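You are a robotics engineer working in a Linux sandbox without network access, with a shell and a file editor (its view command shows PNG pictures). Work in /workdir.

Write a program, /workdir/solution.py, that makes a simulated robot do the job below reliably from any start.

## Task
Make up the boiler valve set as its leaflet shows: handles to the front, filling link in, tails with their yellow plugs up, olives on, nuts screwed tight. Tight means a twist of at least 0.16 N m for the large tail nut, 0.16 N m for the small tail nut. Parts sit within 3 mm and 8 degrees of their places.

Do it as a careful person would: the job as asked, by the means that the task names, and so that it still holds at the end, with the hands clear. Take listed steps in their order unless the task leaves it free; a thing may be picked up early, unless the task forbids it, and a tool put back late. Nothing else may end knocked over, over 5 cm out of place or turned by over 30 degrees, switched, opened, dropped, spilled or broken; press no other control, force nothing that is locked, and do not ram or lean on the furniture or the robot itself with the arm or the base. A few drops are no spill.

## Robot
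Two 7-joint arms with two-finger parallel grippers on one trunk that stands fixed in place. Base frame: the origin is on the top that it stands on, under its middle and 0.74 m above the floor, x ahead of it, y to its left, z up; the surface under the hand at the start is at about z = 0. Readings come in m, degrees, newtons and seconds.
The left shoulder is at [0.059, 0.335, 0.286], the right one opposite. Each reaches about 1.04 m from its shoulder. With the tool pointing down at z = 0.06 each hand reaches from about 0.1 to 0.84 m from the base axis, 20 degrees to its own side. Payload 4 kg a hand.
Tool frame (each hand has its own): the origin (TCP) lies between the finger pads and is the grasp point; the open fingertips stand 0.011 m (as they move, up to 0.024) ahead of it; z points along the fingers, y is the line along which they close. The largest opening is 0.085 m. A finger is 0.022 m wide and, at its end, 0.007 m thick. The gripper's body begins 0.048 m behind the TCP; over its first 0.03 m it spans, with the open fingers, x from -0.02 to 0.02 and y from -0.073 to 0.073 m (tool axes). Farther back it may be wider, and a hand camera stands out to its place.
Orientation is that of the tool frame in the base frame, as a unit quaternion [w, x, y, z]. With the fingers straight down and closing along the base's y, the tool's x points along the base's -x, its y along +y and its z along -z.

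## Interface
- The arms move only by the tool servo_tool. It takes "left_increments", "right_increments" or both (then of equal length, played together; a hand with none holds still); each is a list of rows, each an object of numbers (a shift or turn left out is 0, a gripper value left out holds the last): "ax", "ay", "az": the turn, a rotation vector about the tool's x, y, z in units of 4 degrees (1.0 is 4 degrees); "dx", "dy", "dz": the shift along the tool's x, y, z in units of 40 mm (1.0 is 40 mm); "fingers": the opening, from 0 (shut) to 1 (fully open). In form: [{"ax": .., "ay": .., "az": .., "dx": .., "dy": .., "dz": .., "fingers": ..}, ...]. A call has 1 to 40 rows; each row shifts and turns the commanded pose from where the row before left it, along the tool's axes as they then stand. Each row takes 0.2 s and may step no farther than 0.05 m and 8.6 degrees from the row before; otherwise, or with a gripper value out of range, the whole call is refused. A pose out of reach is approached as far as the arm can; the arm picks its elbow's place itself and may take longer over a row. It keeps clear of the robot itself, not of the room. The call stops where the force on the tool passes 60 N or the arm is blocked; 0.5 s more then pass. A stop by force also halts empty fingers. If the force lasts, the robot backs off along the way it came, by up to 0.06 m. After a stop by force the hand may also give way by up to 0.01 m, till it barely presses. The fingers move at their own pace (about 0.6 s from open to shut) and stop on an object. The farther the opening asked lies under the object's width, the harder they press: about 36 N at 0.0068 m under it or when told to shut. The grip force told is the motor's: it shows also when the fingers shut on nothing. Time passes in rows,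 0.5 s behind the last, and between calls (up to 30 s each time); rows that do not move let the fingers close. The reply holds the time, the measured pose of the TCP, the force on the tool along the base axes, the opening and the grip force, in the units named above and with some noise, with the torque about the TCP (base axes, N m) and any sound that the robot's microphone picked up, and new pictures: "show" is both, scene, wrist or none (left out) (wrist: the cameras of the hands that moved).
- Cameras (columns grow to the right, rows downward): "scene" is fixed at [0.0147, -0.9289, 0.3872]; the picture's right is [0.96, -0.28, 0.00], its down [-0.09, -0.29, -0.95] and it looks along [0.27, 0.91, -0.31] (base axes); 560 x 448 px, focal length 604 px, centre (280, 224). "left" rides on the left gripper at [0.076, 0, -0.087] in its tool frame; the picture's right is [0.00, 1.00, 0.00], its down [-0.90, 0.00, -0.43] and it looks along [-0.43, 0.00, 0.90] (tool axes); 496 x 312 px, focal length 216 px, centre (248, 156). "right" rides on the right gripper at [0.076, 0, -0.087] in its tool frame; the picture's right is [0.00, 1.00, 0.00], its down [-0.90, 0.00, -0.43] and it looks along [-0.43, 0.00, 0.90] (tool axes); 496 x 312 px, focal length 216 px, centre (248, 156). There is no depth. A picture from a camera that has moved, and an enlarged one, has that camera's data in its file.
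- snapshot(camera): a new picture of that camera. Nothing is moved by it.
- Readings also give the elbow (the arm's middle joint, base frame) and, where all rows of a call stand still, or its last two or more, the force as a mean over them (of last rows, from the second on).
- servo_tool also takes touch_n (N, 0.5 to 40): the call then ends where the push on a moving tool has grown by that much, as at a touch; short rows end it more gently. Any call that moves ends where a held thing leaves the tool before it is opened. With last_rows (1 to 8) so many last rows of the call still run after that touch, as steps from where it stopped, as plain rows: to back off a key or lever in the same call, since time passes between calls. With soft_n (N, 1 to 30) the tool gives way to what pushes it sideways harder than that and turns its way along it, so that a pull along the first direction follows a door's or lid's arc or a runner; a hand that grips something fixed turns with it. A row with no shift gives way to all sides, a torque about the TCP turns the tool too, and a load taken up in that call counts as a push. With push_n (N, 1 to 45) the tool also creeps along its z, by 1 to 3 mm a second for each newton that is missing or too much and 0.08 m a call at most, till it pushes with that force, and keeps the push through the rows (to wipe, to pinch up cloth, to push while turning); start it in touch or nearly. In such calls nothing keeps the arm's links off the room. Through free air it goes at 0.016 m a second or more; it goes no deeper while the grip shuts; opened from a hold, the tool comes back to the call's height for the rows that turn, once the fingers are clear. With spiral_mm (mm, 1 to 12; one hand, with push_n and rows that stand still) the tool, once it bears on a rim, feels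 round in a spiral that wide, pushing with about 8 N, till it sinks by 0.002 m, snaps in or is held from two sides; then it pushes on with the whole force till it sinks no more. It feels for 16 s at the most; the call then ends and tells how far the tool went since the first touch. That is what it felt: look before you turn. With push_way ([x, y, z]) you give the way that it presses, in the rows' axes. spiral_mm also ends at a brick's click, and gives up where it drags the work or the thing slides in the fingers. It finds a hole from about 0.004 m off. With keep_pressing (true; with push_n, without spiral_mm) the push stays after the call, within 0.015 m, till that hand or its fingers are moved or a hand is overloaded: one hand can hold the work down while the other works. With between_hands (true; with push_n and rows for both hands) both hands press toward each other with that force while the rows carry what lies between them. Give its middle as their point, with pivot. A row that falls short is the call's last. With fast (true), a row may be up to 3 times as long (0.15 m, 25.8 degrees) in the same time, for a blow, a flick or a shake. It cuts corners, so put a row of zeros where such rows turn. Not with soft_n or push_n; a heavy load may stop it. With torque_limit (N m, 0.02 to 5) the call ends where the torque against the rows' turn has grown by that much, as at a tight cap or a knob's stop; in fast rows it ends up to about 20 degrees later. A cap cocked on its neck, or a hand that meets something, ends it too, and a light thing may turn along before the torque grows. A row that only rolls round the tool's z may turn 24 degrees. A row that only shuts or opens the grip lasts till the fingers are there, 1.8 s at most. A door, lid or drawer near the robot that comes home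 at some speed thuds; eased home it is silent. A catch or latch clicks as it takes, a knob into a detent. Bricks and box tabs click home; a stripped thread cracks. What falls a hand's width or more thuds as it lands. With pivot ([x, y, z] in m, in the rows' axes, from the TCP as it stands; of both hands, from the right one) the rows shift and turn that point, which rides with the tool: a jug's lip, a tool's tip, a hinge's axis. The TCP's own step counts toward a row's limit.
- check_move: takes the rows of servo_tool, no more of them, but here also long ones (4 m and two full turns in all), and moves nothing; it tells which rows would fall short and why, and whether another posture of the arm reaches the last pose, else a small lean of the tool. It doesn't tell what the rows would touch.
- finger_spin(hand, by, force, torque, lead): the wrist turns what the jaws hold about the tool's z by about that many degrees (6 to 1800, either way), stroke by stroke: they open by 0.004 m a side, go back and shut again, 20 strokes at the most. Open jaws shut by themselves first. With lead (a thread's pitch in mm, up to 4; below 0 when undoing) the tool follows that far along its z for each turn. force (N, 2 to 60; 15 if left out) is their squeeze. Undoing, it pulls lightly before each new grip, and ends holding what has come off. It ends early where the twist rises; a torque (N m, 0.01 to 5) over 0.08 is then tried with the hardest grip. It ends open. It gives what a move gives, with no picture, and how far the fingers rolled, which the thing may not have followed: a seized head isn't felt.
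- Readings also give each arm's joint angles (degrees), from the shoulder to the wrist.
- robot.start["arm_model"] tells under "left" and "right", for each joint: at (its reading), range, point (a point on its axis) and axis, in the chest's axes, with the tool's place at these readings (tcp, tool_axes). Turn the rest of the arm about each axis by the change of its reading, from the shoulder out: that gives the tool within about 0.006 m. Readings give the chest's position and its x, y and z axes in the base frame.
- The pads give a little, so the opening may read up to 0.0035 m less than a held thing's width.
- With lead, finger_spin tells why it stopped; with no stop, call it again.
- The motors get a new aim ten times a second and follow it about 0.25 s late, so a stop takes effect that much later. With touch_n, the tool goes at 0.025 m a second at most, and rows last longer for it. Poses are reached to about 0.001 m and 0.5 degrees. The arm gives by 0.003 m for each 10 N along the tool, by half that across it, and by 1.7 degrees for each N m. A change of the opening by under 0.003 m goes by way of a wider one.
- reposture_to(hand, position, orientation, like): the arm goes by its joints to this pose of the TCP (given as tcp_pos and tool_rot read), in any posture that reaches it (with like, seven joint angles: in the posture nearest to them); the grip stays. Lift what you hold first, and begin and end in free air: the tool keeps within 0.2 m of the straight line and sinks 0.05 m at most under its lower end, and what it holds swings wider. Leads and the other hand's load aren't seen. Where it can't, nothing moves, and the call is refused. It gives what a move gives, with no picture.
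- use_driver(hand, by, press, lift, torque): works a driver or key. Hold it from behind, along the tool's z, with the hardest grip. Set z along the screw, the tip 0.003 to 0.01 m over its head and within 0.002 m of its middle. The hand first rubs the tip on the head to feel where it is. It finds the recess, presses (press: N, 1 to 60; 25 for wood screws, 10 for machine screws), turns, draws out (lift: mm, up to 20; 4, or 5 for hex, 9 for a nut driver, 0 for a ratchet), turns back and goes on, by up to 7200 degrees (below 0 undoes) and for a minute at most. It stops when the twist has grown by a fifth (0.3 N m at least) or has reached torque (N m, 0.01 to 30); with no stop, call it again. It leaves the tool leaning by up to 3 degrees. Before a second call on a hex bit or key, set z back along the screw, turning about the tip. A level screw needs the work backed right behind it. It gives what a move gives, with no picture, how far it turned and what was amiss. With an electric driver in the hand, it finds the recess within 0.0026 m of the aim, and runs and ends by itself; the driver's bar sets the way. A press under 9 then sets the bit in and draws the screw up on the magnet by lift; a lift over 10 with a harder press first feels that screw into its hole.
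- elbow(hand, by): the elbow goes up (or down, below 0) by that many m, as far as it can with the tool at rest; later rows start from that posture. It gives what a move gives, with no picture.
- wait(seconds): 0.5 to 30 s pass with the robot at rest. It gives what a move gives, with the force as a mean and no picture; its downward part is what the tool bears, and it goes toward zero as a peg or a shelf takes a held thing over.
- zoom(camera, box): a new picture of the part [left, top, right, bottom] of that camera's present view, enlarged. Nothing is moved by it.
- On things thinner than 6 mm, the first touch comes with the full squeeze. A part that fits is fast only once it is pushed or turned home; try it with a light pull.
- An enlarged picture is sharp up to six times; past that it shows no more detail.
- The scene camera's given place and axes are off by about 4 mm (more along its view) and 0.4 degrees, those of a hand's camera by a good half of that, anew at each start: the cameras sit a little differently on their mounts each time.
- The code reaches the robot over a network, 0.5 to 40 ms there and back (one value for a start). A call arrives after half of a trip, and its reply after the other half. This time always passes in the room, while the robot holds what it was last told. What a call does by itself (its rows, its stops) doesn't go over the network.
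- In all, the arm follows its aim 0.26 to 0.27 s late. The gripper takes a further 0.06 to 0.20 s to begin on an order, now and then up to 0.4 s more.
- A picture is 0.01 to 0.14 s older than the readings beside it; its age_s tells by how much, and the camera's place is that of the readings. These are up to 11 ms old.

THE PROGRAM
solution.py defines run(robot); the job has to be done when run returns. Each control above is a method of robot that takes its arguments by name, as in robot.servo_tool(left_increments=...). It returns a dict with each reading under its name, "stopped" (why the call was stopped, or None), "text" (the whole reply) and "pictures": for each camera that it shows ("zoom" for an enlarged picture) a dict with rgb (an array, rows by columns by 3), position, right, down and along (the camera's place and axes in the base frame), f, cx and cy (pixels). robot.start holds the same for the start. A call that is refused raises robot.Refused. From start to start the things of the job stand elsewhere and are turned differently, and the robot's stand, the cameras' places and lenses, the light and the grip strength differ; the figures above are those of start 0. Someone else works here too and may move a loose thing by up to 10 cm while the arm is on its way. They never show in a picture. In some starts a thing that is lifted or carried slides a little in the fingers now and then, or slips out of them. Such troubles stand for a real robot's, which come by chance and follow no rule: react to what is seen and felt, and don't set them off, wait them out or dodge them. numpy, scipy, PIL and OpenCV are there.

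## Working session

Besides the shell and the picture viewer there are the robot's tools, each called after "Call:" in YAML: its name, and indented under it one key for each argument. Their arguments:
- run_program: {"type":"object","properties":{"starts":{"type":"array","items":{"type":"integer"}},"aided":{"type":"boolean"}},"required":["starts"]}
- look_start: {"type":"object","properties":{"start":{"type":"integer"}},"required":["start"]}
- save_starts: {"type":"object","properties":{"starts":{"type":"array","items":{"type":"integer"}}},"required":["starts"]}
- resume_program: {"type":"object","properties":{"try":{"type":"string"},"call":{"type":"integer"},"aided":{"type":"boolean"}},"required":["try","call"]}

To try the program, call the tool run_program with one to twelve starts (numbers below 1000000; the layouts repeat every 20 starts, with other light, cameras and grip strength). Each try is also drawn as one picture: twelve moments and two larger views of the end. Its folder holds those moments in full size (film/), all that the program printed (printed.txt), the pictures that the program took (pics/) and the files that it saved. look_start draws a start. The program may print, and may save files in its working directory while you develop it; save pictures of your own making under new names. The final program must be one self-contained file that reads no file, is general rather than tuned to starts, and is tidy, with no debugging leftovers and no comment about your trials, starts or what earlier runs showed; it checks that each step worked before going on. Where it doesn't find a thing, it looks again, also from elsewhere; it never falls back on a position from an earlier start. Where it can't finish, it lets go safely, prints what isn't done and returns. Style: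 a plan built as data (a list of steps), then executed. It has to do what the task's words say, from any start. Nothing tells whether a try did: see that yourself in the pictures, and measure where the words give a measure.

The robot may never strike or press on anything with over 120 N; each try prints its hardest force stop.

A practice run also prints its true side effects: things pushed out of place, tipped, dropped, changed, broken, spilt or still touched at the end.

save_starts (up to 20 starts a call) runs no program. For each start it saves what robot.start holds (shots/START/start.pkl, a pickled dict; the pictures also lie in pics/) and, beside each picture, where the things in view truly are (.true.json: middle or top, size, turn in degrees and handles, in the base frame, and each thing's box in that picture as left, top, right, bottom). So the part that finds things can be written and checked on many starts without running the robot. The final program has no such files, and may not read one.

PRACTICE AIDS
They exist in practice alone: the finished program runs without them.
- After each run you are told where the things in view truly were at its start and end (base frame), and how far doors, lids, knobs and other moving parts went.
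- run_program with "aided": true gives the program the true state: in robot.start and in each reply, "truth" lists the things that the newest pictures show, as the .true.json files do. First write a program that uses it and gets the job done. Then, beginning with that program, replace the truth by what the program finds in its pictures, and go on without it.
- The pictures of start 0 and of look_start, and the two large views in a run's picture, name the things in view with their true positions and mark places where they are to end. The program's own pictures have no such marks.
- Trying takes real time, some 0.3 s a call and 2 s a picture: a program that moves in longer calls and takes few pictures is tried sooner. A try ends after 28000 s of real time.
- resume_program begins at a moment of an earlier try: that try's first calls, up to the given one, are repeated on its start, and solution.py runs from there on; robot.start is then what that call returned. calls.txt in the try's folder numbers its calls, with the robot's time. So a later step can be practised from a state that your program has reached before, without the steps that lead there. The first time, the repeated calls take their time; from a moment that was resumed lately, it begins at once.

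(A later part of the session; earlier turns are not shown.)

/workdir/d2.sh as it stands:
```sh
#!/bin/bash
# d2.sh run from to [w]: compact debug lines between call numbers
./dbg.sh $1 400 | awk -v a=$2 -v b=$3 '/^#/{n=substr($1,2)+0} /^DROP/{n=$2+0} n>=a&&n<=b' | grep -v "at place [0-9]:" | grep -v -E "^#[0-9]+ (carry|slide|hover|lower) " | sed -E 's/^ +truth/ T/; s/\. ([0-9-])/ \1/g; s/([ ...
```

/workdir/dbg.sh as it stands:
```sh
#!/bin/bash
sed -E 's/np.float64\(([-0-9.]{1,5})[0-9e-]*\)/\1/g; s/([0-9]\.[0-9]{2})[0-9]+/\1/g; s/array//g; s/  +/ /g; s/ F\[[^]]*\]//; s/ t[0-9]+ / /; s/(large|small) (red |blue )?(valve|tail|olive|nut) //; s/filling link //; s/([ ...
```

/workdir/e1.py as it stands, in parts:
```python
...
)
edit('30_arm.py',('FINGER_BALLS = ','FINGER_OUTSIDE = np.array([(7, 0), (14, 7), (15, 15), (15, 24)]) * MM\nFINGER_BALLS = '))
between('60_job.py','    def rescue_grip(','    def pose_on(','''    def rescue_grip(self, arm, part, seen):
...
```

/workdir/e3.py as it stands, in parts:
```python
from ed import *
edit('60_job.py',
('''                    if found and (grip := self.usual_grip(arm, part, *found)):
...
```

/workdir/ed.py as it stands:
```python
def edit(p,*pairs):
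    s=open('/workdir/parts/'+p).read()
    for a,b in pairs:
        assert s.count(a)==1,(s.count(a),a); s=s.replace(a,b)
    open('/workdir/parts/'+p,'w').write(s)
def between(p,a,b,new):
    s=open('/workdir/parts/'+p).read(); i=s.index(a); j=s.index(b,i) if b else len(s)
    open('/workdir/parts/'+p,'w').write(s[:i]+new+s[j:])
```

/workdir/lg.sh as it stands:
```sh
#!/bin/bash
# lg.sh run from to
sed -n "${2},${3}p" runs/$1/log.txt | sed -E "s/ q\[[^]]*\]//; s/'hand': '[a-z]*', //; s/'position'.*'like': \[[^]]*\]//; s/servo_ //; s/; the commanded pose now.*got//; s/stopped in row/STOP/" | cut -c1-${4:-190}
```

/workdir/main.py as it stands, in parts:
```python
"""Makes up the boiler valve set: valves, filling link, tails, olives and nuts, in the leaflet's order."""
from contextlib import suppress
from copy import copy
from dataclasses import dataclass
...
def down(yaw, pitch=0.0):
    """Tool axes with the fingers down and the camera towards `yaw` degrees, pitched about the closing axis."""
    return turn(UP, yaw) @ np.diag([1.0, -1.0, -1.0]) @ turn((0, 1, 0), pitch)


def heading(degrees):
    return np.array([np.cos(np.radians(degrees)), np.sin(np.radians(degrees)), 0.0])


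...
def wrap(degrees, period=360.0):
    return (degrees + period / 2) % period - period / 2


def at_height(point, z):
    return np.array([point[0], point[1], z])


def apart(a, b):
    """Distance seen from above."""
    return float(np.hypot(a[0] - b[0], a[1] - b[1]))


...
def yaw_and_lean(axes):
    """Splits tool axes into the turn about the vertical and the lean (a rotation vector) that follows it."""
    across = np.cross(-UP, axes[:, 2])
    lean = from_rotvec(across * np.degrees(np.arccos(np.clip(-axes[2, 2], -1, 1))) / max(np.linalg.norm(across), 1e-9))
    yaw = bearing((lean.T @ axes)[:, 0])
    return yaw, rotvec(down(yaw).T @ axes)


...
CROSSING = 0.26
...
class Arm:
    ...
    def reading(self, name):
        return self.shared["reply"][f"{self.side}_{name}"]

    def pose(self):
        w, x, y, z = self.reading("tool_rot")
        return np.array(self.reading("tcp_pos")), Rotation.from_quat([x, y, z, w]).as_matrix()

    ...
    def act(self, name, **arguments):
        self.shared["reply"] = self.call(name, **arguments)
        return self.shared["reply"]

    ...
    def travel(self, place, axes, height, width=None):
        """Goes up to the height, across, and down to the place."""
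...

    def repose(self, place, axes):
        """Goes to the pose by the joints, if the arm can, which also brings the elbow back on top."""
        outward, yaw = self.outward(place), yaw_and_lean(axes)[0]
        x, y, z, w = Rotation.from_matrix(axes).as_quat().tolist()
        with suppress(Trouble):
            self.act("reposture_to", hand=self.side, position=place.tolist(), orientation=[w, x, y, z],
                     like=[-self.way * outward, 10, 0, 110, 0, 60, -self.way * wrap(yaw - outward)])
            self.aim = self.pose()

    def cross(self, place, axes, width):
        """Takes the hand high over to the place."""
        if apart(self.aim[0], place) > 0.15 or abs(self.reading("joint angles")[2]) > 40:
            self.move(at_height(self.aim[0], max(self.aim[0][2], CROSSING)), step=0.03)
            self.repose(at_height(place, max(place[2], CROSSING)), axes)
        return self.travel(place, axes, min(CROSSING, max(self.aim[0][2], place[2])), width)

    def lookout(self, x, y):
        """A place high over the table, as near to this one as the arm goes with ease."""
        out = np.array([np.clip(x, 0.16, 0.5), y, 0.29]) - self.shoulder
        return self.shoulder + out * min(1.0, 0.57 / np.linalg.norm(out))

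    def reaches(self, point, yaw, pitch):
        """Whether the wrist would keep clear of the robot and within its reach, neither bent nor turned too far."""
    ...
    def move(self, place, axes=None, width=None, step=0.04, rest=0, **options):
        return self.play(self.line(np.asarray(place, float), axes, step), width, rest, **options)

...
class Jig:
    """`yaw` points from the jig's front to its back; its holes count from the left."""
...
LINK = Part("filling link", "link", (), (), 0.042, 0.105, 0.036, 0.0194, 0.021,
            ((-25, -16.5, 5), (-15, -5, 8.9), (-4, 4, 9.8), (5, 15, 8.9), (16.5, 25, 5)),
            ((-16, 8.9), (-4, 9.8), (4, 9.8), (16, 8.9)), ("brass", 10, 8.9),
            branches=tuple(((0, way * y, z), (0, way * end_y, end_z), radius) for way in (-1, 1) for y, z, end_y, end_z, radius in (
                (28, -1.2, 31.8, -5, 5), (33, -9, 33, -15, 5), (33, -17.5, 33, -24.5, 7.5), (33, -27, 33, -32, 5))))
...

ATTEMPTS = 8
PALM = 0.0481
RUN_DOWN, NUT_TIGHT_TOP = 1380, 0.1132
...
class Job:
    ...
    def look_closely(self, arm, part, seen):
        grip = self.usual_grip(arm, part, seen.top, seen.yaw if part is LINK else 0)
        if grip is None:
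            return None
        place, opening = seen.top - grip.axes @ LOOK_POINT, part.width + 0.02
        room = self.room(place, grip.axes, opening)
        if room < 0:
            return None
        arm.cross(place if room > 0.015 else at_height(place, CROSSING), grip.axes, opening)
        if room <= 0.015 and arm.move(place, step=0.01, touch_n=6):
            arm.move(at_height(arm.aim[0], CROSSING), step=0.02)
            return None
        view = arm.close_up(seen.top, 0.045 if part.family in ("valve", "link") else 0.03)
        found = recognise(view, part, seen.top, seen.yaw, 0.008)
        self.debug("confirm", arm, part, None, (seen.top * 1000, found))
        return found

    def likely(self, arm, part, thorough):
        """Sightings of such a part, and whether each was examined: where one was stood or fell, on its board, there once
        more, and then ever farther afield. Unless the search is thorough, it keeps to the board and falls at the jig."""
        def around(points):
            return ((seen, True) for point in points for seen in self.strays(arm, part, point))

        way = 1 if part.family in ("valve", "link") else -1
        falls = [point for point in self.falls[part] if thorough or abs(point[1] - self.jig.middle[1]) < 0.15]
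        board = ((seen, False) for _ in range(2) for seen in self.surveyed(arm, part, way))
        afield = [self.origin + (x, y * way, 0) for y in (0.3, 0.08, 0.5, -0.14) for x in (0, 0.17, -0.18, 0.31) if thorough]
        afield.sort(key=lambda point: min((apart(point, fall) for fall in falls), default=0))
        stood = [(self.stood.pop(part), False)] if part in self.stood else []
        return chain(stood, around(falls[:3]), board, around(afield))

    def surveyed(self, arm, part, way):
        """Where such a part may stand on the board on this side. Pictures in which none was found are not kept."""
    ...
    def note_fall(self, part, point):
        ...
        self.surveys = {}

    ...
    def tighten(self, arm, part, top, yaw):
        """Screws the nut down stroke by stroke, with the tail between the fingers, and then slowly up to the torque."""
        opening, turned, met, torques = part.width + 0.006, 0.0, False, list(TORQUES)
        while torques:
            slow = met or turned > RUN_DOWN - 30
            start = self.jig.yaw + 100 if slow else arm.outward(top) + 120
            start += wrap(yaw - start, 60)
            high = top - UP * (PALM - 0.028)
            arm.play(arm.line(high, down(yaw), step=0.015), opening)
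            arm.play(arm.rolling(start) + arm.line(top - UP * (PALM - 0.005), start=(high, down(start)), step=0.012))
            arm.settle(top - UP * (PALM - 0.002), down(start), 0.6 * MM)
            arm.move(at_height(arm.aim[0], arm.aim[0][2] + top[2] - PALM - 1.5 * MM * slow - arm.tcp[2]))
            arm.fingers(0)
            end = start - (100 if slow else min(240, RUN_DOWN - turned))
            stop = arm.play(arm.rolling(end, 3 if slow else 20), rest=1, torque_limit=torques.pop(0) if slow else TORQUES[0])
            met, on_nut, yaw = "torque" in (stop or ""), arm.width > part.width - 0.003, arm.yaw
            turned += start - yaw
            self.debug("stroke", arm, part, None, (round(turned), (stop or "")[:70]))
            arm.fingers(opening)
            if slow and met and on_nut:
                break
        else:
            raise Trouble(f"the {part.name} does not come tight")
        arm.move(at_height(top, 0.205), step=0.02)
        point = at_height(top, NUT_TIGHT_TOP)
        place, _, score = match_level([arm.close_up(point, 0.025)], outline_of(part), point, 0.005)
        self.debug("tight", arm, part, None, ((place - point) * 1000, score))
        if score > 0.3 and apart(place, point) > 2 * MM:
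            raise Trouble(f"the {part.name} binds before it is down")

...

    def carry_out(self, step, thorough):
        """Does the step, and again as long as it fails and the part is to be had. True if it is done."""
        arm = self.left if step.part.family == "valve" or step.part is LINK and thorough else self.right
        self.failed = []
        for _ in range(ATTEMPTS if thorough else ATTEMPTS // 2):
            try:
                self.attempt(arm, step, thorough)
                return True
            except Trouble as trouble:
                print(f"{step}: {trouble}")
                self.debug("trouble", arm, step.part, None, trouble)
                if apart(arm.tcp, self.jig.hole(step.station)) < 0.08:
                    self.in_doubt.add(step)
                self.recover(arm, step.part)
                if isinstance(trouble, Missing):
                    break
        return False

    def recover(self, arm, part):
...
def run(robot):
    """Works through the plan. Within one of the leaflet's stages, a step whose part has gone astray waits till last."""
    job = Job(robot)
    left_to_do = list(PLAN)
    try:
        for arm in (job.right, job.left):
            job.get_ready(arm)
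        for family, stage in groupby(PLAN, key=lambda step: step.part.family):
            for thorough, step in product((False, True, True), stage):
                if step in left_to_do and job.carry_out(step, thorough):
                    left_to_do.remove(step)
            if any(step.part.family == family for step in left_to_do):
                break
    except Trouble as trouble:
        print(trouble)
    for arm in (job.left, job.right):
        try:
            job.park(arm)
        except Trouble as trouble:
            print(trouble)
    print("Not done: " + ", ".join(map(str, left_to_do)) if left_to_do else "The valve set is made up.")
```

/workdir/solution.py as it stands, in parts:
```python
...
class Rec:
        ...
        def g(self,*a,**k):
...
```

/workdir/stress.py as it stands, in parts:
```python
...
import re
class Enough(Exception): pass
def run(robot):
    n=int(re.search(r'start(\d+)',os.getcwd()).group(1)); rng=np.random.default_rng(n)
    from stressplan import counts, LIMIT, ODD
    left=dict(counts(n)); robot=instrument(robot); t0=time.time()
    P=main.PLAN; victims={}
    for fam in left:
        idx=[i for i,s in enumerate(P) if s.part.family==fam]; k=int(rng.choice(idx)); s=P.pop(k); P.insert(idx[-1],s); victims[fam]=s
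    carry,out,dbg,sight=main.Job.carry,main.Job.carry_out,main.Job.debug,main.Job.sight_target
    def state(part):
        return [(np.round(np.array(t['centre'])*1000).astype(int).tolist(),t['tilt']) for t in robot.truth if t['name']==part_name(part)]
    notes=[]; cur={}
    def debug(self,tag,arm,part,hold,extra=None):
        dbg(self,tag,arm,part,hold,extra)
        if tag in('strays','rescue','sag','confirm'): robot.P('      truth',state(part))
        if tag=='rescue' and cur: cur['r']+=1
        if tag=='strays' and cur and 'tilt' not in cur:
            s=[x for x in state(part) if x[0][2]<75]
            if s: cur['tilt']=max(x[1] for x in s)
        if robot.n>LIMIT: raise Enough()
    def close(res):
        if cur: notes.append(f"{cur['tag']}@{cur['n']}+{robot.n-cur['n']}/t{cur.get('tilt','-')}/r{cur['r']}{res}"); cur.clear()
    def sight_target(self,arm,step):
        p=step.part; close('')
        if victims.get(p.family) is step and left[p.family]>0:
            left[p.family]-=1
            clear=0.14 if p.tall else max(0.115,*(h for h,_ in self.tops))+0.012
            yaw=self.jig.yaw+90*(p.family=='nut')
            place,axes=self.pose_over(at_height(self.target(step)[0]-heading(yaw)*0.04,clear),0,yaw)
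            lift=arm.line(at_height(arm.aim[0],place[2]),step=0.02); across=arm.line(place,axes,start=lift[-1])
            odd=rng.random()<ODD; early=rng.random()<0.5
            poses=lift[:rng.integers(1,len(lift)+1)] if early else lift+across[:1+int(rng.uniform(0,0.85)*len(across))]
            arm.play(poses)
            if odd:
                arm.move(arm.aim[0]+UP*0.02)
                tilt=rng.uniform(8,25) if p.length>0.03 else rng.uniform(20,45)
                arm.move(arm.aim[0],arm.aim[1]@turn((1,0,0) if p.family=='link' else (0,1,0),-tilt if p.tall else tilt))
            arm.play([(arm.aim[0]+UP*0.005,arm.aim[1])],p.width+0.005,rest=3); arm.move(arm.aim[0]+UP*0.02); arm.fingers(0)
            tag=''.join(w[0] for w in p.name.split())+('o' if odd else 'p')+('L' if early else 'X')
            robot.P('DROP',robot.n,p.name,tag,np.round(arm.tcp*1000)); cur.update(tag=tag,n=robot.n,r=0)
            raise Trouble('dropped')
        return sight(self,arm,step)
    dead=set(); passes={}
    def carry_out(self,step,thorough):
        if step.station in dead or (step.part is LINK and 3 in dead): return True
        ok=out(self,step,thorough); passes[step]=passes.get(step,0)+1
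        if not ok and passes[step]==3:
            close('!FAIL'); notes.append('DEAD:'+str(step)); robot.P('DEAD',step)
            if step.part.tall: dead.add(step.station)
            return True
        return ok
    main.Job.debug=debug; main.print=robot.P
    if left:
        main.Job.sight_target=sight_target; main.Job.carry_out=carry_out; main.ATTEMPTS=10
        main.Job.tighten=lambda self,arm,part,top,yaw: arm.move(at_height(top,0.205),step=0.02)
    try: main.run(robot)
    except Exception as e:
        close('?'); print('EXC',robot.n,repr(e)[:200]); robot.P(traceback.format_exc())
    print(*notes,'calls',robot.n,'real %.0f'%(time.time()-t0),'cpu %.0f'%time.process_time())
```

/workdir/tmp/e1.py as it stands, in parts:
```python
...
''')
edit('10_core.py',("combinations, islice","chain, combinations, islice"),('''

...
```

```bash
cd /workdir && ./lg.sh 036_start111 583 603 230 | cut -c1-200; cat > post.py <<'E'
import sys,glob,re
for d in sorted(glob.glob(f'runs/{sys.argv[1]}_*')):
    J=[(int(m[1]),m[2],m[3],eval(m[4])) for m in re.finditer(r'#(\d+) [\d.]+ (\w+) ([lr]) .*? J(\[.*?\])',open(d+'/log.txt').read())]
    big=[n for n,_,s,j in J if abs(j[0])>125]; bad=[(n,j[0],j[2]) for n,k,s,j in J if k=='repost' and abs(j[2])>40]
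    print(d[-3:],'maxJ1',max(abs(j[0]) for *_,j in J),'maxJ7',max(abs(j[6]) for *_,j in J),'n>125:',len(big),big[:1],big[-1:],'odd reposes',bad[:5])
E
python3 post.py 036
```

```text
#583 746.9 r n2  p[286.1, 177.3, 135.4] F[-0.2, 0.9, 0.5] T[0.01, 0.02, 0.0] w37.8 g0.0 J[39, 55, -58, 76, 46, 73, 113]  
#584 747.6 r n1  p[284.9, 178.1, 134.5] F[0.0, -0.4, 0.1] T[0.01, -0.01, -0.01] w37.8 g0.1 J[39, 55, -58, 76, 46, 73, 113]  
#585 748.3 r n1  p[285.0, 178.4, 135.5] F[0.3, -0.6, 0.1] T[-0.03, 0.02, 0.04] w37.8 g0.0 J[39, 55, -58, 76, 46, 73, 113]  
#586 749.0 r n1  p[285.0, 177.4, 134.3] F[-0.1, 0.6, -0.2] T[-0.02, 0.03, -0.04] w37.8 g0.1 J[39, 55, -58, 76, 46, 74, 113]  
#587 749.8 r n1  p[284.8, 177.3, 133.3] F[0.1, -0.2, 0.2] T[0.01, -0.01, 0.02] w37.8 g0.0 J[39, 55, -58, 76, 46, 74, 113]  
#588 750.9 r n1  p[284.8, 178.0, 134.7] F[-2.0, 0.5, 2.2] T[0.08, 0.06, 0.02] w30.1 g33.5 J[39, 55, -58, 76, 46, 74, 113]  
#589 753.8 r n11 {'torque_limit': 0.25} p[284.9, 178.1, 134.2] F[0.5, 2.4, 1.6] T[0.18, 0.04, 0.0] w30.1 g33.4 J[100, 62, 78, 79, -60, 85, 4]  
#590 754.9 r n1  p[284.5, 177.3, 132.8] F[0.8, 0.0, -0.7] T[0.0, 0.0, 0.01] w38.0 g0.0 J[100, 62, 78, 80, -60, 84, 5]  
#591 755.9 r n2  p[284.4, 178.4, 160.0] F[-0.7, -0.4, 0.4] T[0.01, 0.01, 0.02] w38.0 g0.1 J[100, 60, 79, 77, -58, 87, 3]  
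#592 757.6 r n6  p[284.7, 177.9, 136.4] F[0.1, -0.4, -0.6] T[-0.02, 0.0, 0.0] w38.0 g0.2 J[85, 45, 36, 78, -27, 65, 44]  
#593 758.5 r n2  p[284.8, 177.7, 134.3] F[-0.3, -0.1, -1.0] T[0.02, -0.01, -0.02] w38.0 g0.0 J[85, 45, 36, 78, -28, 65, 44]  
#594 759.2 r n1  p[285.1, 177.8, 132.7] F[1.3, 0.0, 1.9] T[0.04, 0.01, -0.02] w38.0 g0.0 J[85, 45, 36, 79, -28, 65, 44]  
#595 760.4 r n1  p[285.2, 178.1, 133.1] F[-0.5, 0.0, 3.8] T[-0.01, -0.03, -0.01] w31.6 g34.0 J[85, 45, 36, 79, -28, 65, 44]  
#596 765.8 r n35 {'torque_limit': 0.25} p[285.0, 178.3, 133.1] F[0.6, 0.6, 2.0] T[0.0, -0.06, -0.04] w31.6 g33.8 J[90, 48, 48, 79, -36, 69, -4] STOP 19 (right hand): the torque grew by the amount aske
#597 766.7 r n1  p[285.0, 178.2, 132.8] F[0.7, -0.2, 0.3] T[0.01, 0.0, 0.02] w38.0 g0.1 J[90, 48, 48, 79, -36, 69, -4]  
#598 768.0 r n4  p[285.5, 177.5, 205.1] F[-1.1, 0.1, -0.4] T[0.01, 0.02, -0.01] w38.0 g0.0 J[90, 44, 49, 73, -32, 77, -7]  
#599 768.8 r n1  p[285.5, 177.6, 204.9] F[0.0, 0.1, 0.5] T[-0.01, 0.0, -0.04] w38.0 g0.0 J[90, 44, 49, 72, -32, 78, -7]  
#600 zoom {'camera': 'right', 'box': [206, 121, 292, 175]}
#601 770.0 r n2  p[286.6, 177.4, 260.6] F[0.5, 0.2, -0.5] T[0.01, 0.02, -0.03] w38.0 g0.0 J[90, 42, 51, 66, -31, 86, -9]  
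#602 774.1 r n18  p[270.1, -225.0, 98.3] F[-0.6, 0.4, 0.1] T[0.0, -0.01, -0.01] w44.1 g0.0 J[156, -23, 122, 142, 40, 32, -68]  
#603 774.9 r n1  p[270.5, -225.1, 98.7] F[0.2, 0.2, -0.3] T[0.01, -0.01, -0.02] w44.1 g0.0 J[156, -23, 122, 142, 40, 32, -68]  
100 maxJ1 110 maxJ7 142 n>125: 0 [] [] odd reposes []
101 maxJ1 99 maxJ7 176 n>125: 0 [] [] odd reposes []
102 maxJ1 109 maxJ7 145 n>125: 0 [] [] odd reposes []
103 maxJ1 98 maxJ7 135 n>125: 0 [] [] odd reposes []
104 maxJ1 98 maxJ7 135 n>125: 0 [] [] odd reposes []
105 maxJ1 98 maxJ7 151 n>125: 0 [] [] odd reposes []
106 maxJ1 98 maxJ7 148 n>125: 0 [] [] odd reposes []
107 maxJ1 98 maxJ7 135 n>125: 0 [] [] odd reposes []
108 maxJ1 109 maxJ7 131 n>125: 0 [] [] odd reposes []
109 maxJ1 98 maxJ7 142 n>125: 0 [] [] odd reposes []
110 maxJ1 110 maxJ7 133 n>125: 0 [] [] odd reposes []
111 maxJ1 176 maxJ7 134 n>125: 18 [602] [622] odd reposes []
```

```bash
cd /workdir && grep -n -E "DROP|trouble|seated" runs/034_start80/dbg.txt | cut -c1-150 | sed -n 1,40p; ./d2.sh 036_start102 440 600 150 | grep -v "confirm.*None" | grep -B3 -A8 trouble
```

```text
10:#70 t115 large red valve seated w46.5 F[1.3, 0.0, 0.2] (array([-0.38,  0.15,  0.  ]), np.float64(-0.08036880440300653))
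19:#105 t150 small red valve seated w43.3 F[1.0, 0.3, -0.3] (array([-0.24, -0.36,  0.  ]), np.float64(-0.9254677625662256))
28:#138 t188 small blue valve seated w43.4 F[-1.0, 0.2, -0.7] (array([-0.54,  0.64,  0.  ]), np.float64(0.618829951939769))
32:DROP 159 large blue valve lbvoL [390. 329. 236.]
34:#159 t213 large blue valve trouble w0.0 F[-0.4, 0.4, 0.0] dropped
38:#175 t234 large blue valve trouble w85.0 F[0.5, -0.3, 0.8] the large blue valve is not to be seen standing on its board
50:DROP 240 large blue valve lbvpL [515. 331. 128.]
52:#240 t321 large blue valve trouble w0.0 F[-0.1, -0.2, 0.2] dropped
59:DROP 292 large blue valve lbvpX [479. 272. 233.]
61:#292 t380 large blue valve trouble w0.1 F[0.4, 0.8, 0.0] dropped
83:DROP 407 large blue valve lbvpL [519. 329. 199.]
85:#407 t545 large blue valve trouble w0.0 F[0.1, 0.4, 0.3] dropped
107:DROP 521 large blue valve lbvpL [515. 351. 216.]
109:#521 t712 large blue valve trouble w0.0 F[-0.9, -0.5, -0.8] dropped
118:#561 t768 large blue valve trouble w0.0 F[0.7, -3.1, 0.5] the left arm did not get through: stopped in row 11 (left hand): the held thing left the
140:DROP 685 large blue valve lbvoX [377. 106. 255.]
142:#685 t949 large blue valve trouble w0.0 F[-0.1, 0.1, 0.5] dropped
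159:#777 t1094 large blue valve trouble w0.2 F[1.2, 0.0, 1.7] the left arm did not get through: stopped in row 8 (left hand): the held thing left the 
175:#868 t1232 large blue valve trouble w9.6 F[-0.3, -1.0, 7.0] the large blue valve slipped out of the fingers
190:DROP 944 large blue valve lbvpL [480. 412. 198.]
192:#944 t1339 large blue valve trouble w0.0 F[-0.6, 0.1, -0.5] dropped
206:DROP 1018 large blue valve lbvoL [514. 339. 219.]
208:#1018 t1443 large blue valve trouble w0.0 F[-0.3, -0.2, -0.7] dropped
227:#1105 t1559 large blue valve seated w46.5 F[0.6, -0.2, 0.3] (array([-1.01, -0.77,  0.  ]), np.float64(0.4121787299220915))
233:#1132 t1604 filling link trouble w0.0 F[2.0, 0.0, -0.5] the right arm did not get through: stopped in row 12 (right hand): the held thing left the
239:#1154 t1644 filling link trouble w40.1 F[0.5, -0.4, -0.4] the filling link is not to be seen standing on its board
269:#1337 t1921 filling link seated w40.0 F[0.2, -0.5, -0.1] (array([ 0.77, -0.18,  0.  ]), np.float64(-0.43510502537192786))
278:#1383 t1980 large tail seated w41.5 F[0.1, -0.9, -0.4] (array([-0.66, -0.66,  0.  ]), np.float64(0.0))
287:#1419 t2017 small tail seated w34.5 F[-0.3, 0.3, -0.4] (array([-0.32,  0.75,  0.  ]), np.float64(0.0))
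296:#1453 t2052 small tail seated w34.4 F[0.6, -0.8, -0.3] (array([-0.58, -1.05,  0.  ]), np.float64(0.0))
305:#1493 t2093 large tail seated w41.4 F[0.8, 0.4, -0.3] (array([-0.21, -0.3 ,  0.  ]), np.float64(0.0))
#456 felt w17 True
#477 confirm w44 ([242, -384, 32], ([0.24, -0.39, 0.03], 0.0))
#487 gripped w24 
#490 trouble w0 the held thing left the tool; the commanded pose is now the measured one
#522 confirm w44 ([238, -386, 32], ([0.24, -0.38, 0.03], 0.0))
#532 gripped w24 
#537 target w24 ([285, -70, 181], -0.30, 0.62)
#547 down w24 70.19
#548 down w24 5.39
#552 felt w24 True
#559 confirm w52 ([311, -317, 35], ([0.31, -0.32, 0.04], 33.5))
#567 gripped w32 
```

```bash
cd /workdir && grep -rl "dropped, not set down" runs/*/printed.txt runs/*/*.txt 2>/dev/null | head; cat runs/034_start80/printed.txt | cut -c1-400; ./d2.sh 034_start80 540 562 150; echo; ./lg.sh 034_start80 553 562 220;  ./d2.sh 034_start80 760 778 150; echo; ./lg.sh 034_start80 772 778 220; ./d2.sh 034_start80 850 880 150; echo; ./lg.sh 034_start80 863 872 220; ./d2.sh 034_start80 1060 1106 150
```

```text
EXC 1509 Enough()
lbvoL@159+77/t43/r1 lbvpL@240+48/t0/r0 lbvpX@292+111/t73/r2 lbvpL@407+110/t90/r2 lbvpL@521+158/t90/r3 lbvoX@685+255/t73/r5 lbvpL@944+68/t97/r1 lbvoL@1018+64/t72/r1 calls 1509 real 2367 cpu 147

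#550 examined w84 ([444, 471, 19], 90, 0.71)
#553 rescue w41 ([455, 470, 36], -6, 0)  T [[490, 474, 17], 90)]
#557 gripped w26 err[53 1 27] yaw85 tilt90
#561 trouble w0 the held thing left the tool; the commanded pose is now the measured one

#553 751.4 l n5  p[454.3, 468.9, 259.4] F[0.3, 1.1, -0.2] T[0.03, 0.01, 0.02] w41.2 g0.1 J[-21, 18, -2, 94, 0, 68, 25]  
#554 759.2 l n19 {'touch_n': 6} p[457.1, 470.3, 78.2] F[0.2, 0.7, 0.4] T[0.0, 0.01, -0.01] w41.2 g0.0 J[-20, 33, -1, 109, 1, 37, 25]  
#555 761.3 l n8 {'touch_n': 6} p[456.3, 470.5, 38.9] F[0.0, 0.1, -0.6] T[0.01, -0.03, -0.01] w41.2 g0.1 J[-20, 38, -1, 111, 1, 31, 25]  
#556 762.3 l n2  p[456.3, 470.4, 38.2] F[-0.2, -0.3, -0.1] T[-0.01, 0.04, 0.04] w41.2 g0.0 J[-20, 38, -1, 111, 1, 31, 25]  
#557 763.4 l n1  p[456.3, 470.4, 38.2] F[0.0, 0.3, 0.6] T[-0.02, 0.01, -0.02] w26.9 g31.3 J[-20, 38, -1, 111, 1, 31, 25]  
#558 764.2 l n1  p[456.3, 470.4, 38.2] F[-0.1, -0.7, 0.2] T[0.0, -0.02, -0.01] w26.9 g31.6 J[-20, 38, -1, 111, 1, 31, 25]  
#559 zoom {'camera': 'left', 'box': [119, 103, 376, 265]}
#560 765.5 l n3 {'touch_n': 6} p[455.8, 471.2, 51.3] F[-0.1, -0.2, -2.7] T[0.01, 0.13, 0.0] w26.9 g31.9 J[-20, 36, -1, 111, 1, 33, 25]  
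#561 768.4 l n19  p[460.9, 438.7, 210.8] F[0.7, -3.1, 0.5] T[0.26, 0.1, -0.03] w0.0 g19.4 J[-18, 20, -4, 101, 2, 59, 27] STOP 11 (left hand): the held thing left the tool; the commanded pose is now the measured one {'hea
#562 769.6 l n3  p[459.5, 441.6, 210.5] F[0.2, 0.0, -0.1] T[0.03, -0.06, -0.02] w0.0 g20.0 J[-18, 20, -4, 101, 2, 59, 27]  

#765 examined w84 ([513, 376, 11], 98, 0.72)
#768 rescue w40 ([513, 378, 25], -103, 50)  T [[511, 333, 17], 97)]
#773 gripped w26 err[ 0 -51 38] yaw17 tilt97
#777 trouble w0 the held thing left the tool; the commanded pose is now the measured one

#772 1089.1 l n1  p[513.3, 378.7, 26.1] F[-0.2, 0.6, -0.1] T[0.02, 0.02, -0.01] w40.3 g0.1 J[-49, 73, -42, 75, 0, 71, 124]  
#773 1090.2 l n1  p[513.4, 379.2, 25.1] F[0.3, 0.3, -0.2] T[0.01, 0.02, 0.02] w26.8 g32.1 J[-49, 73, -42, 75, 0, 71, 125]  
#774 1091.0 l n1  p[513.4, 379.2, 25.1] F[0.5, -0.5, 0.4] T[0.04, 0.0, 0.01] w26.8 g32.0 J[-49, 73, -42, 75, 0, 71, 125]  
#775 zoom {'camera': 'left', 'box': [119, 103, 376, 265]}
#776 1092.2 l n3 {'touch_n': 6} p[512.0, 379.5, 39.1] F[0.3, 0.6, -3.5] T[0.13, -0.05, -0.03] w26.8 g31.8 J[-50, 71, -42, 76, 0, 72, 124]  
#777 1094.3 l n27  p[511.9, 379.6, 163.8] F[1.2, 0.0, 1.7] T[0.18, 0.0, -0.03] w0.2 g24.5 J[-51, 60, -45, 75, -6, 82, 119] STOP 8 (left hand): the held thing left the tool; the commanded pose is now the measured one 
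#778 1095.5 l n3  p[511.5, 380.0, 162.3] F[-0.1, 0.1, -0.7] T[0.03, 0.01, 0.02] w0.2 g23.2 J[-51, 60, -45, 75, -5, 82, 119]  

#857 examined w85 ([493, 453, 19], 90, 0.71)
#860 rescue w40 ([493, 452, 34], -106, 44)  T [[488, 409, 17], 90)]
#865 gripped w26 err[ -7 -52 26] yaw-16 tilt90
#868 trouble w9 the large blue valve slipped out of the fingers
while letting go: the held thing left the tool; the commanded pose is now the measured one

#863 1227.5 l n2  p[494.1, 452.1, 35.5] F[0.8, 1.0, -0.7] T[-0.02, 0.03, 0.02] w40.2 g0.1 J[-52, 69, -39, 72, 4, 77, 129]  
#864 1228.3 l n1  p[494.4, 452.9, 34.2] F[-0.3, 0.2, -0.1] T[-0.03, -0.01, 0.02] w40.2 g0.1 J[-52, 70, -39, 72, 4, 77, 129]  
#865 1229.4 l n1  p[494.3, 453.0, 34.2] F[-0.3, 0.7, -0.1] T[0.05, 0.02, 0.0] w26.4 g31.7 J[-52, 69, -39, 72, 5, 77, 129]  
#866 1230.2 l n1  p[494.3, 453.0, 34.2] F[-0.4, 0.5, -0.6] T[0.01, 0.03, 0.01] w26.4 g32.0 J[-52, 69, -39, 72, 5, 77, 129]  
#867 zoom {'camera': 'left', 'box': [119, 103, 376, 265]}
#868 1231.5 l n3 {'touch_n': 6} p[494.1, 453.6, 50.8] F[-0.3, -1.0, 7.0] T[0.0, -0.4, 0.32] w9.6 g10.0 J[-52, 68, -39, 72, 4, 79, 129]  
#869 1232.5 l n3  p[495.0, 453.1, 51.9] F[0.5, 0.5, 0.0] T[0.01, -0.01, 0.0] w0.0 g22.2 J[-52, 68, -39, 72, 4, 79, 128] STOP 3 (left hand): the held thing left the tool; the commanded pose is now the measured one 
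#870 1233.6 l n3  p[495.0, 453.4, 51.8] F[-0.4, -0.1, 0.5] T[-0.02, -0.05, -0.01] w0.0 g21.8 J[-52, 68, -39, 72, 4, 79, 128]  
#871 1234.8 l n1  p[494.9, 453.3, 51.8] F[-0.2, 0.7, 0.5] T[0.0, 0.01, 0.0] w9.9 g0.1 J[-52, 68, -39, 72, 4, 79, 128]  
#872 1236.1 l n4  p[504.0, 482.6, 85.2] F[-0.6, 1.4, 0.3] T[0.01, -0.03, 0.0] w9.9 g0.0 J[-52, 67, -39, 65, 4, 86, 129]  

#1062 sag w26 (-1.5, 2.0, 0.51) err[-0 2 0.4] yaw-167 tilt2  T [[513, 457, 66], 2)]
#1064 set down w26 (-35, -76, [-1.03, 0.63, -1.17])
#1071 confirm w46 ([514, 462, 87], ([0.51, 0.46, 0.09], -76.7))  T [[516, 456, 44], 0)]
#1079 gripped w25 err[-0 0 0. ] yaw-167 tilt0
#1085 target w25 ([285, -119, 50], -0.22, 0.59) err[-0 -0 0. ] yaw-90 tilt0
#1100 down w25 0.48
#1105 seated w46 ([-1.01, -0.77, 0. ], 0.41)
```

```bash
cd /workdir && for f in runs/03[1234]_*/dbg.txt; do x=$(grep -E "^DROP.*valve" $f | sed -E 's/.*valve ([a-zA-Z]*).*[ \[]([0-9]+)\.[0-9]* *\]/\1:\2/' | tr '\n' ' '); [ -n "$x" ] && echo ${f:5:11} $x; done; grep -c "held thing left" runs/034_start76/dbg.txt; grep -h "heard" runs/036_*/log.txt | grep -o -E "^#[0-9]+|p\[[^]]*\]|'heard.*" | paste - - - 
```

```text
031_start45 DROP 2 small blue valve 0.222 DROP 3 large blue valve 0.218
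031_start48 DROP 0 large red valve 0.209 DROP 1 small red valve 0.223
031_start51 DROP 1 small red valve 0.152
032_start54 DROP 0 large red valve odd 0.155
032_start55 DROP 0 large red valve plain 0.182 DROP 3 large blue valve odd 0.178
032_start58 DROP 0 large red valve off 0.128
032_start59 DROP 2 small blue valve odd 0.115
032_start60 DROP 0 large red valve odd 0.164 DROP 3 large blue valve plain 0.143
032_start63 DROP 3 large blue valve off 0.13
033_start64 sbvoL:204
033_start65 lrvoL:204 lrvpL:201
033_start66 lbvoX:256
033_start67 lbvpL:218
033_start68 srvpX:238
033_start69 lrvpX:233 lrvpX:236 lrvoX:254 lrvpX:233
033_start70 sbvoX:254
033_start71 lbvpX:235 lbvoX:254
033_start74 lrvpX:234 lrvpL:199
033_start75 sbvpX:233
034_start76 sbvoL:237 sbvoL:184 sbvoL:148 sbvoX:255 sbvpL:126 sbvpL:198
034_start80 lbvoL:236 lbvpL:128 lbvpX:233 lbvpL:199 lbvpL:216 lbvoX:255 lbvpL:198 lbvoL:219
034_start84 sbvpX:236
7
#684	p[296.7, -157.7, 215.4]	'heard': 'thud'}
```

```bash
cd /workdir && cat > slips.py <<'E'
import sys,glob,re
tot={}
for f in sorted(sum((glob.glob(f'runs/{r}_*/dbg.txt') for r in sys.argv[1:]),[])):
    L=[l for l in open(f) if l.startswith(('#','DROP'))]; log={int(l.split()[0][1:]):l for l in open(f.replace('dbg','log'))}
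    for i,l in enumerate(L):
        if ' gripped ' not in l: continue
        fam=[w for w in ('valve','link','tail','olive','nut') if w in l][0]; res=' rescue ' in L[i-1]
        nxt=next((x for x in L[i+1:] if not re.search(' (carry|sag) ',x)),'')
        lost='left the' in nxt or 'slipped out' in nxt
        t=tot.setdefault((fam,'rescue' if res else 'usual'),[0,0]); t[0]+=1; t[1]+=lost
        if lost and res:
            n=int(nxt.split()[0][1:]); g=int(l.split()[0][1:]); r=re.search(r'\), (-?\d+), (-?\d+)',L[i-1])
            P=lambda k:re.search(r' p\[(.*?)\]',log[k])[1].split(', ')[2]
            print(f[5:8],f[14:-8],n,' '.join(l.split()[2:l.split().index('gripped')]),'pitch',r[2],re.search(r'w[\d.]+',l)[0],re.search(r'err.*',l)[0] if 'err' in l else '','z',P(g),'->',P(n),re.search(r' g[\d.]+',log[g])[0])
for k in sorted(tot): print(k,tot[k])
E
python3 slips.py 033 034 036
```

```text
033 69 772 large red valve pitch 48 w25.9 err[ 10.  -38.7  38.9] yaw31.0 tilt95 z 28.4 -> 159.9  g19.7
033 72 398 large tail pitch 2 w21.6 err[  1.8 -32.1   8.1] yaw-91.0 tilt44 z 73.6 -> 205.4  g22.9
034 76 615 small blue valve pitch -10 w22.5 err[-37.7  -3.   19.7] yaw-85.0 tilt53 z 71.1 -> 116.0  g41.9
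034 79 533 large tail pitch 38 w21.8 err[-21.3  41.2  15.4] yaw-153.0 tilt90 z 26.4 -> 129.9  g37.4
034 80 561 large blue valve pitch 0 w26.9 err[53.   1.7 27.2] yaw85.0 tilt90 z 38.2 -> 210.8  g31.3
034 80 777 large blue valve pitch 50 w26.8 err[  0.5 -51.5  38.4] yaw17.0 tilt97 z 25.1 -> 163.8  g32.1
034 80 868 large blue valve pitch 44 w26.4 err[ -7.6 -52.   26.6] yaw-16.0 tilt90 z 34.2 -> 50.8  g31.7
034 86 829 large nut pitch -12 w36.6 err[-7.4 -4.5 24. ] yaw-60.0 tilt90 z 35.1 -> 84.3  g39.6
034 87 654 small tail pitch 40 w14.7 err[-10.3  44.5  10.4] yaw-167.0 tilt90 z 27.2 -> 42.4  g41.8
036 105 216 small blue valve pitch 0 w22.4  z 43.0 -> 157.9  g44.8
('link', 'rescue') [14, 0]
('link', 'usual') [42, 2]
('nut', 'rescue') [9, 1]
('nut', 'usual') [83, 0]
('olive', 'usual') [107, 2]
('tail', 'rescue') [56, 3]
('tail', 'usual') [137, 2]
('valve', 'rescue') [47, 6]
('valve', 'usual') [179, 8]
```

```bash
cd /workdir && cat > slips2.py <<'E'
import sys,glob,re
for f in sorted(sum((glob.glob(f'runs/{r}_*/dbg.txt') for r in sys.argv[1:]),[])):
    L=[l for l in open(f) if l.startswith(('#','DROP'))]; log={int(l.split()[0][1:]):l for l in open(f.replace('dbg','log'))}
    for i,l in enumerate(L):
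        if ' gripped ' not in l or 'valve' not in l or 'large' not in l or ' rescue ' not in L[i-1]: continue
        nxt=next((x for x in L[i+1:] if not re.search(' (carry|sag) ',x)),''); sag=[x for x in L[i+1:i+4] if ' sag ' in x]
        lost='left the' in nxt or 'slipped out' in nxt; g=int(l.split()[0][1:]); r=re.search(r'\), (-?\d+), (-?\d+)',L[i-1])
        lift=next(log[k] for k in range(g+1,g+5) if 'touch_n' in log[k])
        print(f[5:8],f[14:-8],g,l.split()[3],'pitch',r[2],re.search(r' w[\d.]+',l)[0],re.search(r'tilt\d+',l)[0] if 'tilt' in l else '',re.search(r' g[\d.]+',log[g])[0],re.search(r'F\[.*?\] T\[.*?\] w[\d.]+',lift)[0],re.sub(r'np.float\d+','',re.search(r'\] (\(.*\))',sag[0])[1]) if sag else '','LOST' if lost else '')
E
python3 slips2.py 033 034 036
```

```text
033 65 215 red pitch 0  w25.9 tilt97  g33.8 F[-0.4, 0.1, -3.1] T[0.0, -0.08, -0.02] w25.9  
033 65 260 red pitch 48  w25.9 tilt95  g33.7 F[-0.3, 0.1, -2.0] T[0.06, 0.0, -0.01] w25.9 ((-45.0), (5.0), (0.5)) 
033 65 359 red pitch 46  w25.8 tilt94  g33.6 F[-0.7, -0.4, -2.9] T[0.12, 0.01, 0.01] w25.8 ((-1.5), (0.0), (0.79)) 
033 66 221 blue pitch 24  w25.7 tilt54  g25.8 F[-0.1, -0.9, -2.6] T[0.03, -0.03, -0.01] w25.7 ((-18.0), (1.0), (0.66)) 
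033 67 213 blue pitch 42  w26.7 tilt90  g36.4 F[-0.1, 0.4, -2.6] T[-0.12, 0.0, 0.0] w26.7 ((-1.5), (1.0), (0.77)) 
033 69 424 red pitch -28  w26.6 tilt66  g19.7 F[-0.2, -0.2, -2.2] T[-0.13, 0.01, 0.01] w26.6  
033 69 468 red pitch 48  w26.0 tilt95  g19.7 F[0.7, 0.0, -2.9] T[0.11, 0.04, 0.01] w26.0 ((0.0), (5.0), (0.77)) 
033 69 614 red pitch 0  w39.3 tilt95  g19.4 F[0.6, 0.1, -2.4] T[0.0, 0.01, 0.0] w39.3  
033 69 662 red pitch 46  w25.5 tilt95  g19.7 F[0.0, 0.1, -1.7] T[0.07, 0.01, 0.03] w25.5 ((-27.0), (4.0), (0.68)) 
033 69 768 red pitch 48  w25.9 tilt95  g19.7 F[0.1, 0.0, -1.9] T[0.1, 0.03, -0.02] w25.9  LOST
033 69 814 red pitch 48  w26.2 tilt95  g19.7 F[-1.3, 0.9, -0.8] T[-0.05, 0.0, -0.02] w26.2 ((-25.5), (4.0), (0.71)) 
033 71 290 blue pitch -8  w25.8 tilt54  g21.5 F[0.5, 0.1, -3.7] T[-0.02, -0.07, 0.01] w25.8  
033 74 300 red pitch 0  w26.0 tilt72  g42.7 F[-0.7, -0.5, -2.4] T[-0.01, 0.07, 0.04] w26.0  
033 74 347 red pitch 36  w25.9 tilt72  g43.1 F[0.2, 0.2, -3.1] T[0.1, -0.01, 0.0] w25.9 ((0.0), (0.0), (0.65)) 
034 80 215 blue pitch -22  w26.0 tilt43  g31.5 F[-0.3, -0.7, -2.8] T[-0.01, -0.06, -0.01] w26.0  
034 80 330 blue pitch -28  w21.3 tilt73  g32.1 F[-0.4, 0.1, -2.0] T[0.11, -0.07, 0.02] w21.3  
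034 80 375 blue pitch 46  w26.4 tilt90  g32.1 F[-0.6, 0.2, -2.7] T[-0.08, 0.09, 0.0] w26.4 ((0.0), (2.0), (0.78)) 
034 80 448 blue pitch -4  w26.7 tilt98  g31.9 F[-0.8, 0.0, -2.7] T[-0.1, -0.02, 0.0] w26.7  
034 80 493 blue pitch 46  w26.4 tilt90  g31.7 F[0.8, -0.7, -3.3] T[-0.14, 0.09, 0.0] w26.4 ((0.0), (1.0), (0.74)) 
034 80 557 blue pitch 0  w26.9 tilt90  g31.3 F[-0.1, -0.2, -2.7] T[0.01, 0.13, 0.0] w26.9  LOST
034 80 603 blue pitch 0  w26.9 tilt90  g31.6 F[-0.5, 0.8, -3.0] T[0.01, 0.07, 0.01] w26.9  
034 80 652 blue pitch 38  w26.5 tilt90  g31.9 F[0.5, 0.4, -3.5] T[0.01, 0.13, 0.01] w26.5 ((-3.0), (1.0), (0.86)) 
034 80 728 blue pitch 14  w39.2 tilt73  g32.2 F[0.1, -1.3, -3.9] T[-0.02, 0.02, -0.01] w39.2  
034 80 773 blue pitch 50  w26.8 tilt97  g32.1 F[0.3, 0.6, -3.5] T[0.13, -0.05, -0.03] w26.8  LOST
034 80 820 blue pitch 0  w26.7 tilt90  g31.7 F[0.3, -0.5, -3.8] T[0.11, -0.03, -0.03] w26.7  
034 80 865 blue pitch 44  w26.4 tilt90  g31.7 F[-0.3, -1.0, 7.0] T[0.0, -0.4, 0.32] w9.6  LOST
034 80 913 blue pitch 50  w26.4 tilt90  g31.6 F[-0.4, 0.6, -2.2] T[0.13, -0.03, 0.0] w26.4 ((-4.5), (4.0), (0.76)) 
034 80 987 blue pitch 48  w26.4 tilt97  g32.0 F[0.1, -1.2, -0.3] T[-0.01, 0.05, -0.01] w26.4 ((-30.0), (-1.0), (0.57)) 
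034 80 1056 blue pitch 36  w26.1 tilt72  g31.8 F[-0.5, -0.3, -1.6] T[0.07, 0.05, 0.02] w26.1 ((-1.5), (2.0), (0.51)) 
036 101 219 blue pitch 44  w26.8   g41.3 F[-0.4, -0.2, -3.5] T[-0.13, -0.04, -0.03] w26.8 ((-4.5), (3.0), (0.67)) 
```

```bash
cd /workdir && cat > e5.py <<'E'
from ed import *
between('30_arm.py','    def repose(','    def lookout(','''    def repose(self, place, axes):
        """Goes to the pose by the joints, which also brings the elbow back on top. False if the arm cannot."""
        outward, yaw = self.outward(place), yaw_and_lean(axes)[0]
        x, y, z, w = Rotation.from_matrix(axes).as_quat().tolist()
        try:
            self.act("reposture_to", hand=self.side, position=place.tolist(), orientation=[w, x, y, z],
                     like=[-self.way * outward, 10, 0, 110, 0, 60, -self.way * wrap(yaw - outward)])
        except Trouble:
            return False
        self.aim = self.pose()
        return True

    def cross(self, place, axes, width):
        """Takes the hand high over to the place, if need be by way of an easy pose."""
        if apart(self.aim[0], place) > 0.15 or abs(self.reading("joint angles")[2]) > 40:
            self.move(at_height(self.aim[0], max(self.aim[0][2], CROSSING)), step=0.03)
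            over, midway = at_height(place, max(place[2], CROSSING)), (self.aim[0] + place) / 2
            if not self.repose(over, axes) and self.repose(self.lookout(max(midway[0], 0.36), midway[1]), down(0)):
                self.repose(over, axes)
        return self.travel(place, axes, min(CROSSING, max(self.aim[0][2], place[2])), width)

''')
edit('10_core.py',('from contextlib import suppress\n',''))
edit('60_job.py',
('''        board = ((seen, False) for _ in range(2) for seen in self.surveyed(arm, part, way))
        afield = [self.origin + (x, y * way, 0) for''','''        surveys = 0 if thorough and way != arm.way else 2
        board = ((seen, False) for _ in range(surveys) for seen in self.surveyed(arm, part, way))
        afield = [self.origin + (x, y * arm.way, 0) for'''),
('''        if grip is None:
            return False
        bench =''','''        if grip is None:
            self.note_fall(part, seen.top)
            return False
        bench ='''),
('''            start = self.jig.yaw + 100 if slow''','''            start = self.jig.yaw + 10 - 90 * arm.way if slow'''),
('''    def carry_out(self, step, thorough):
        """Does the step, and again as long as it fails and the part is to be had. True if it is done."""
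        arm = self.left if step.part.family == "valve" or step.part is LINK and thorough else self.right
''','''    def carry_out(self, step, thorough, other_hand):
        """Does the step, and again as long as it fails and the part is to be had. True if it is done."""
        left_handed = step.part.family == "valve" or step.part is LINK and thorough
        arm = self.left if left_handed != other_hand else self.right
'''),
('''            for thorough, step in product((False, True, True), stage):
                if step in left_to_do and job.carry_out(step, thorough):''','''            for manner, step in product(ROUNDS, stage):
                if step in left_to_do and job.carry_out(step, *manner):'''),
('''ATTEMPTS = 8
''','''# The rounds in which a stage's steps are tried: whether the search is thorough, and whether the hands change roles.
ROUNDS = ((False, False), (True, False), (True, True), (True, False))
ATTEMPTS = 8
'''))
E
python3 e5.py && python3 build.py && grep -n "suppress" main.py; python3 - <<'E'
s=open('/workdir/stress.py').read()
s=s.replace("class Enough(Exception): pass","class Enough(Exception): pass\nclass Cap(Exception): pass")
s=s.replace("from stressplan import counts, LIMIT, ODD","from stressplan import counts, LIMIT, ODD, CAP, SHOVE, SWAP")
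s=s.replace("        if robot.n>LIMIT: raise Enough()","        if robot.n>LIMIT: raise Enough()\n        if cur and robot.n-cur['n']>CAP and tag in('strays','examined','trouble') and not self.hold: raise Cap()")
s=s.replace("""        return sight(self,arm,step)
""","""        if rng.random()<SHOVE:
            d=heading(rng.uniform(0,360))*rng.uniform(0.03,0.1); self.jig=Jig(self.jig.middle+d,self.jig.yaw+rng.uniform(-12,12)); robot.P('SHOVE',robot.n,np.round(d*1000)); notes.append('shove')
        return sight(self,arm,step)
""")
a=s.index("    def carry_out("); b=s.index("    main.Job.debug=debug")
s=s[:a]+"""    def carry_out(self,step,thorough,other):
        if step.station in dead or (step.part is LINK and 3 in dead): return True
        if SWAP.get(n)==step and not thorough: thorough=other=True
        try: ok=out(self,step,thorough,other); passes[step]=passes.get(step,0)+1
        except Cap:
            ok=False; passes[step]=4; close('!CAP')
            for a in (self.left,self.right): self.recover(a,step.part)
        if not ok and passes[step]==4:
            close('!FAIL'); notes.append('DEAD:'+step.part.family); robot.P('DEAD',step)
            if step.part.tall: dead.add(step.station)
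            return True
        return ok
"""+s[b:]
open('/workdir/stress.py','w').write(s)
E
cat > stressplan.py <<'E'
LIMIT=1550; ODD=0.35; CAP=420; SHOVE=0.04; SWAP={}
def counts(n):
    return [dict(link=3,tail=4,olive=3),dict(tail=5,olive=3,nut=2),dict(link=2,olive=5,nut=3),dict(valve=3,link=2,tail=3,olive=2)][n%4]
E
printf "import sys; sys.path.insert(0,'/workdir')\nfrom stress import run\n" > solution.py; python3 -c "import solution"; grep -n "def spot_jig" -A28 parts/40_jig.py
```

```text
20:def spot_jig(view, tops):
21-    """The jig by the row of round tops that its four places show (height and outline of each), or None."""
22-    maps = []
23-    for height, outline in tops:
24-        plan = Plan(view, at_height(view.eye, height), (0.25, 0.3), MM)
25-        maps.append(np.sqrt(np.maximum(plan.follows(outline), 0)))
26-    best, found = 0.0, None
27-    for yaw in np.arange(-45, 45, 0.5):
28-        total = 0
29-        for number, scores in enumerate(maps):
30-            dx, dy = Jig(np.zeros(3), yaw).hole(number)[:2] / plan.step
31-            total = total + cv2.warpAffine(scores, np.array([[1, 0, -dy], [0, 1, -dx]]), scores.shape[::-1])
32-        if total.max() > best:
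33-            best, found = total.max(), Jig(at_height(plan.points.reshape(-1, 3)[total.argmax()], JIG_TOP), yaw)
34-    return found if best > 2.2 else None
35-
36-
37-def hole_middle(view, place, radius):
38-    """The pixel at the middle of one of the jig's holes, from its dark-to-light rim; None if it is hidden."""
39-    spokes = circle(1.0, count=72).points
40-    grey, pixel = view.rgb.mean(-1), np.linalg.norm(place - view.eye) / view.f
41-    fit = np.r_[place[:2], radius]
42-    for span in (8 * MM, 3 * MM, 2 * MM):
43-        steps = np.linspace(-span, span, 81)
44-        points = at_height(fit, JIG_TOP) + spokes[:, None] * (fit[2] + steps)[:, None]
45-        rise = gaussian_filter1d(view.sample(points, grey), 0.25 * MM / (steps[1] - steps[0]), axis=1, order=1)
46-        usable = view.inside(view.project(points)).all(1) & (rise.max(1) > 0.3 * np.median(rise.max(1)))
47-        if usable.sum() < 60:
48-            return None
```

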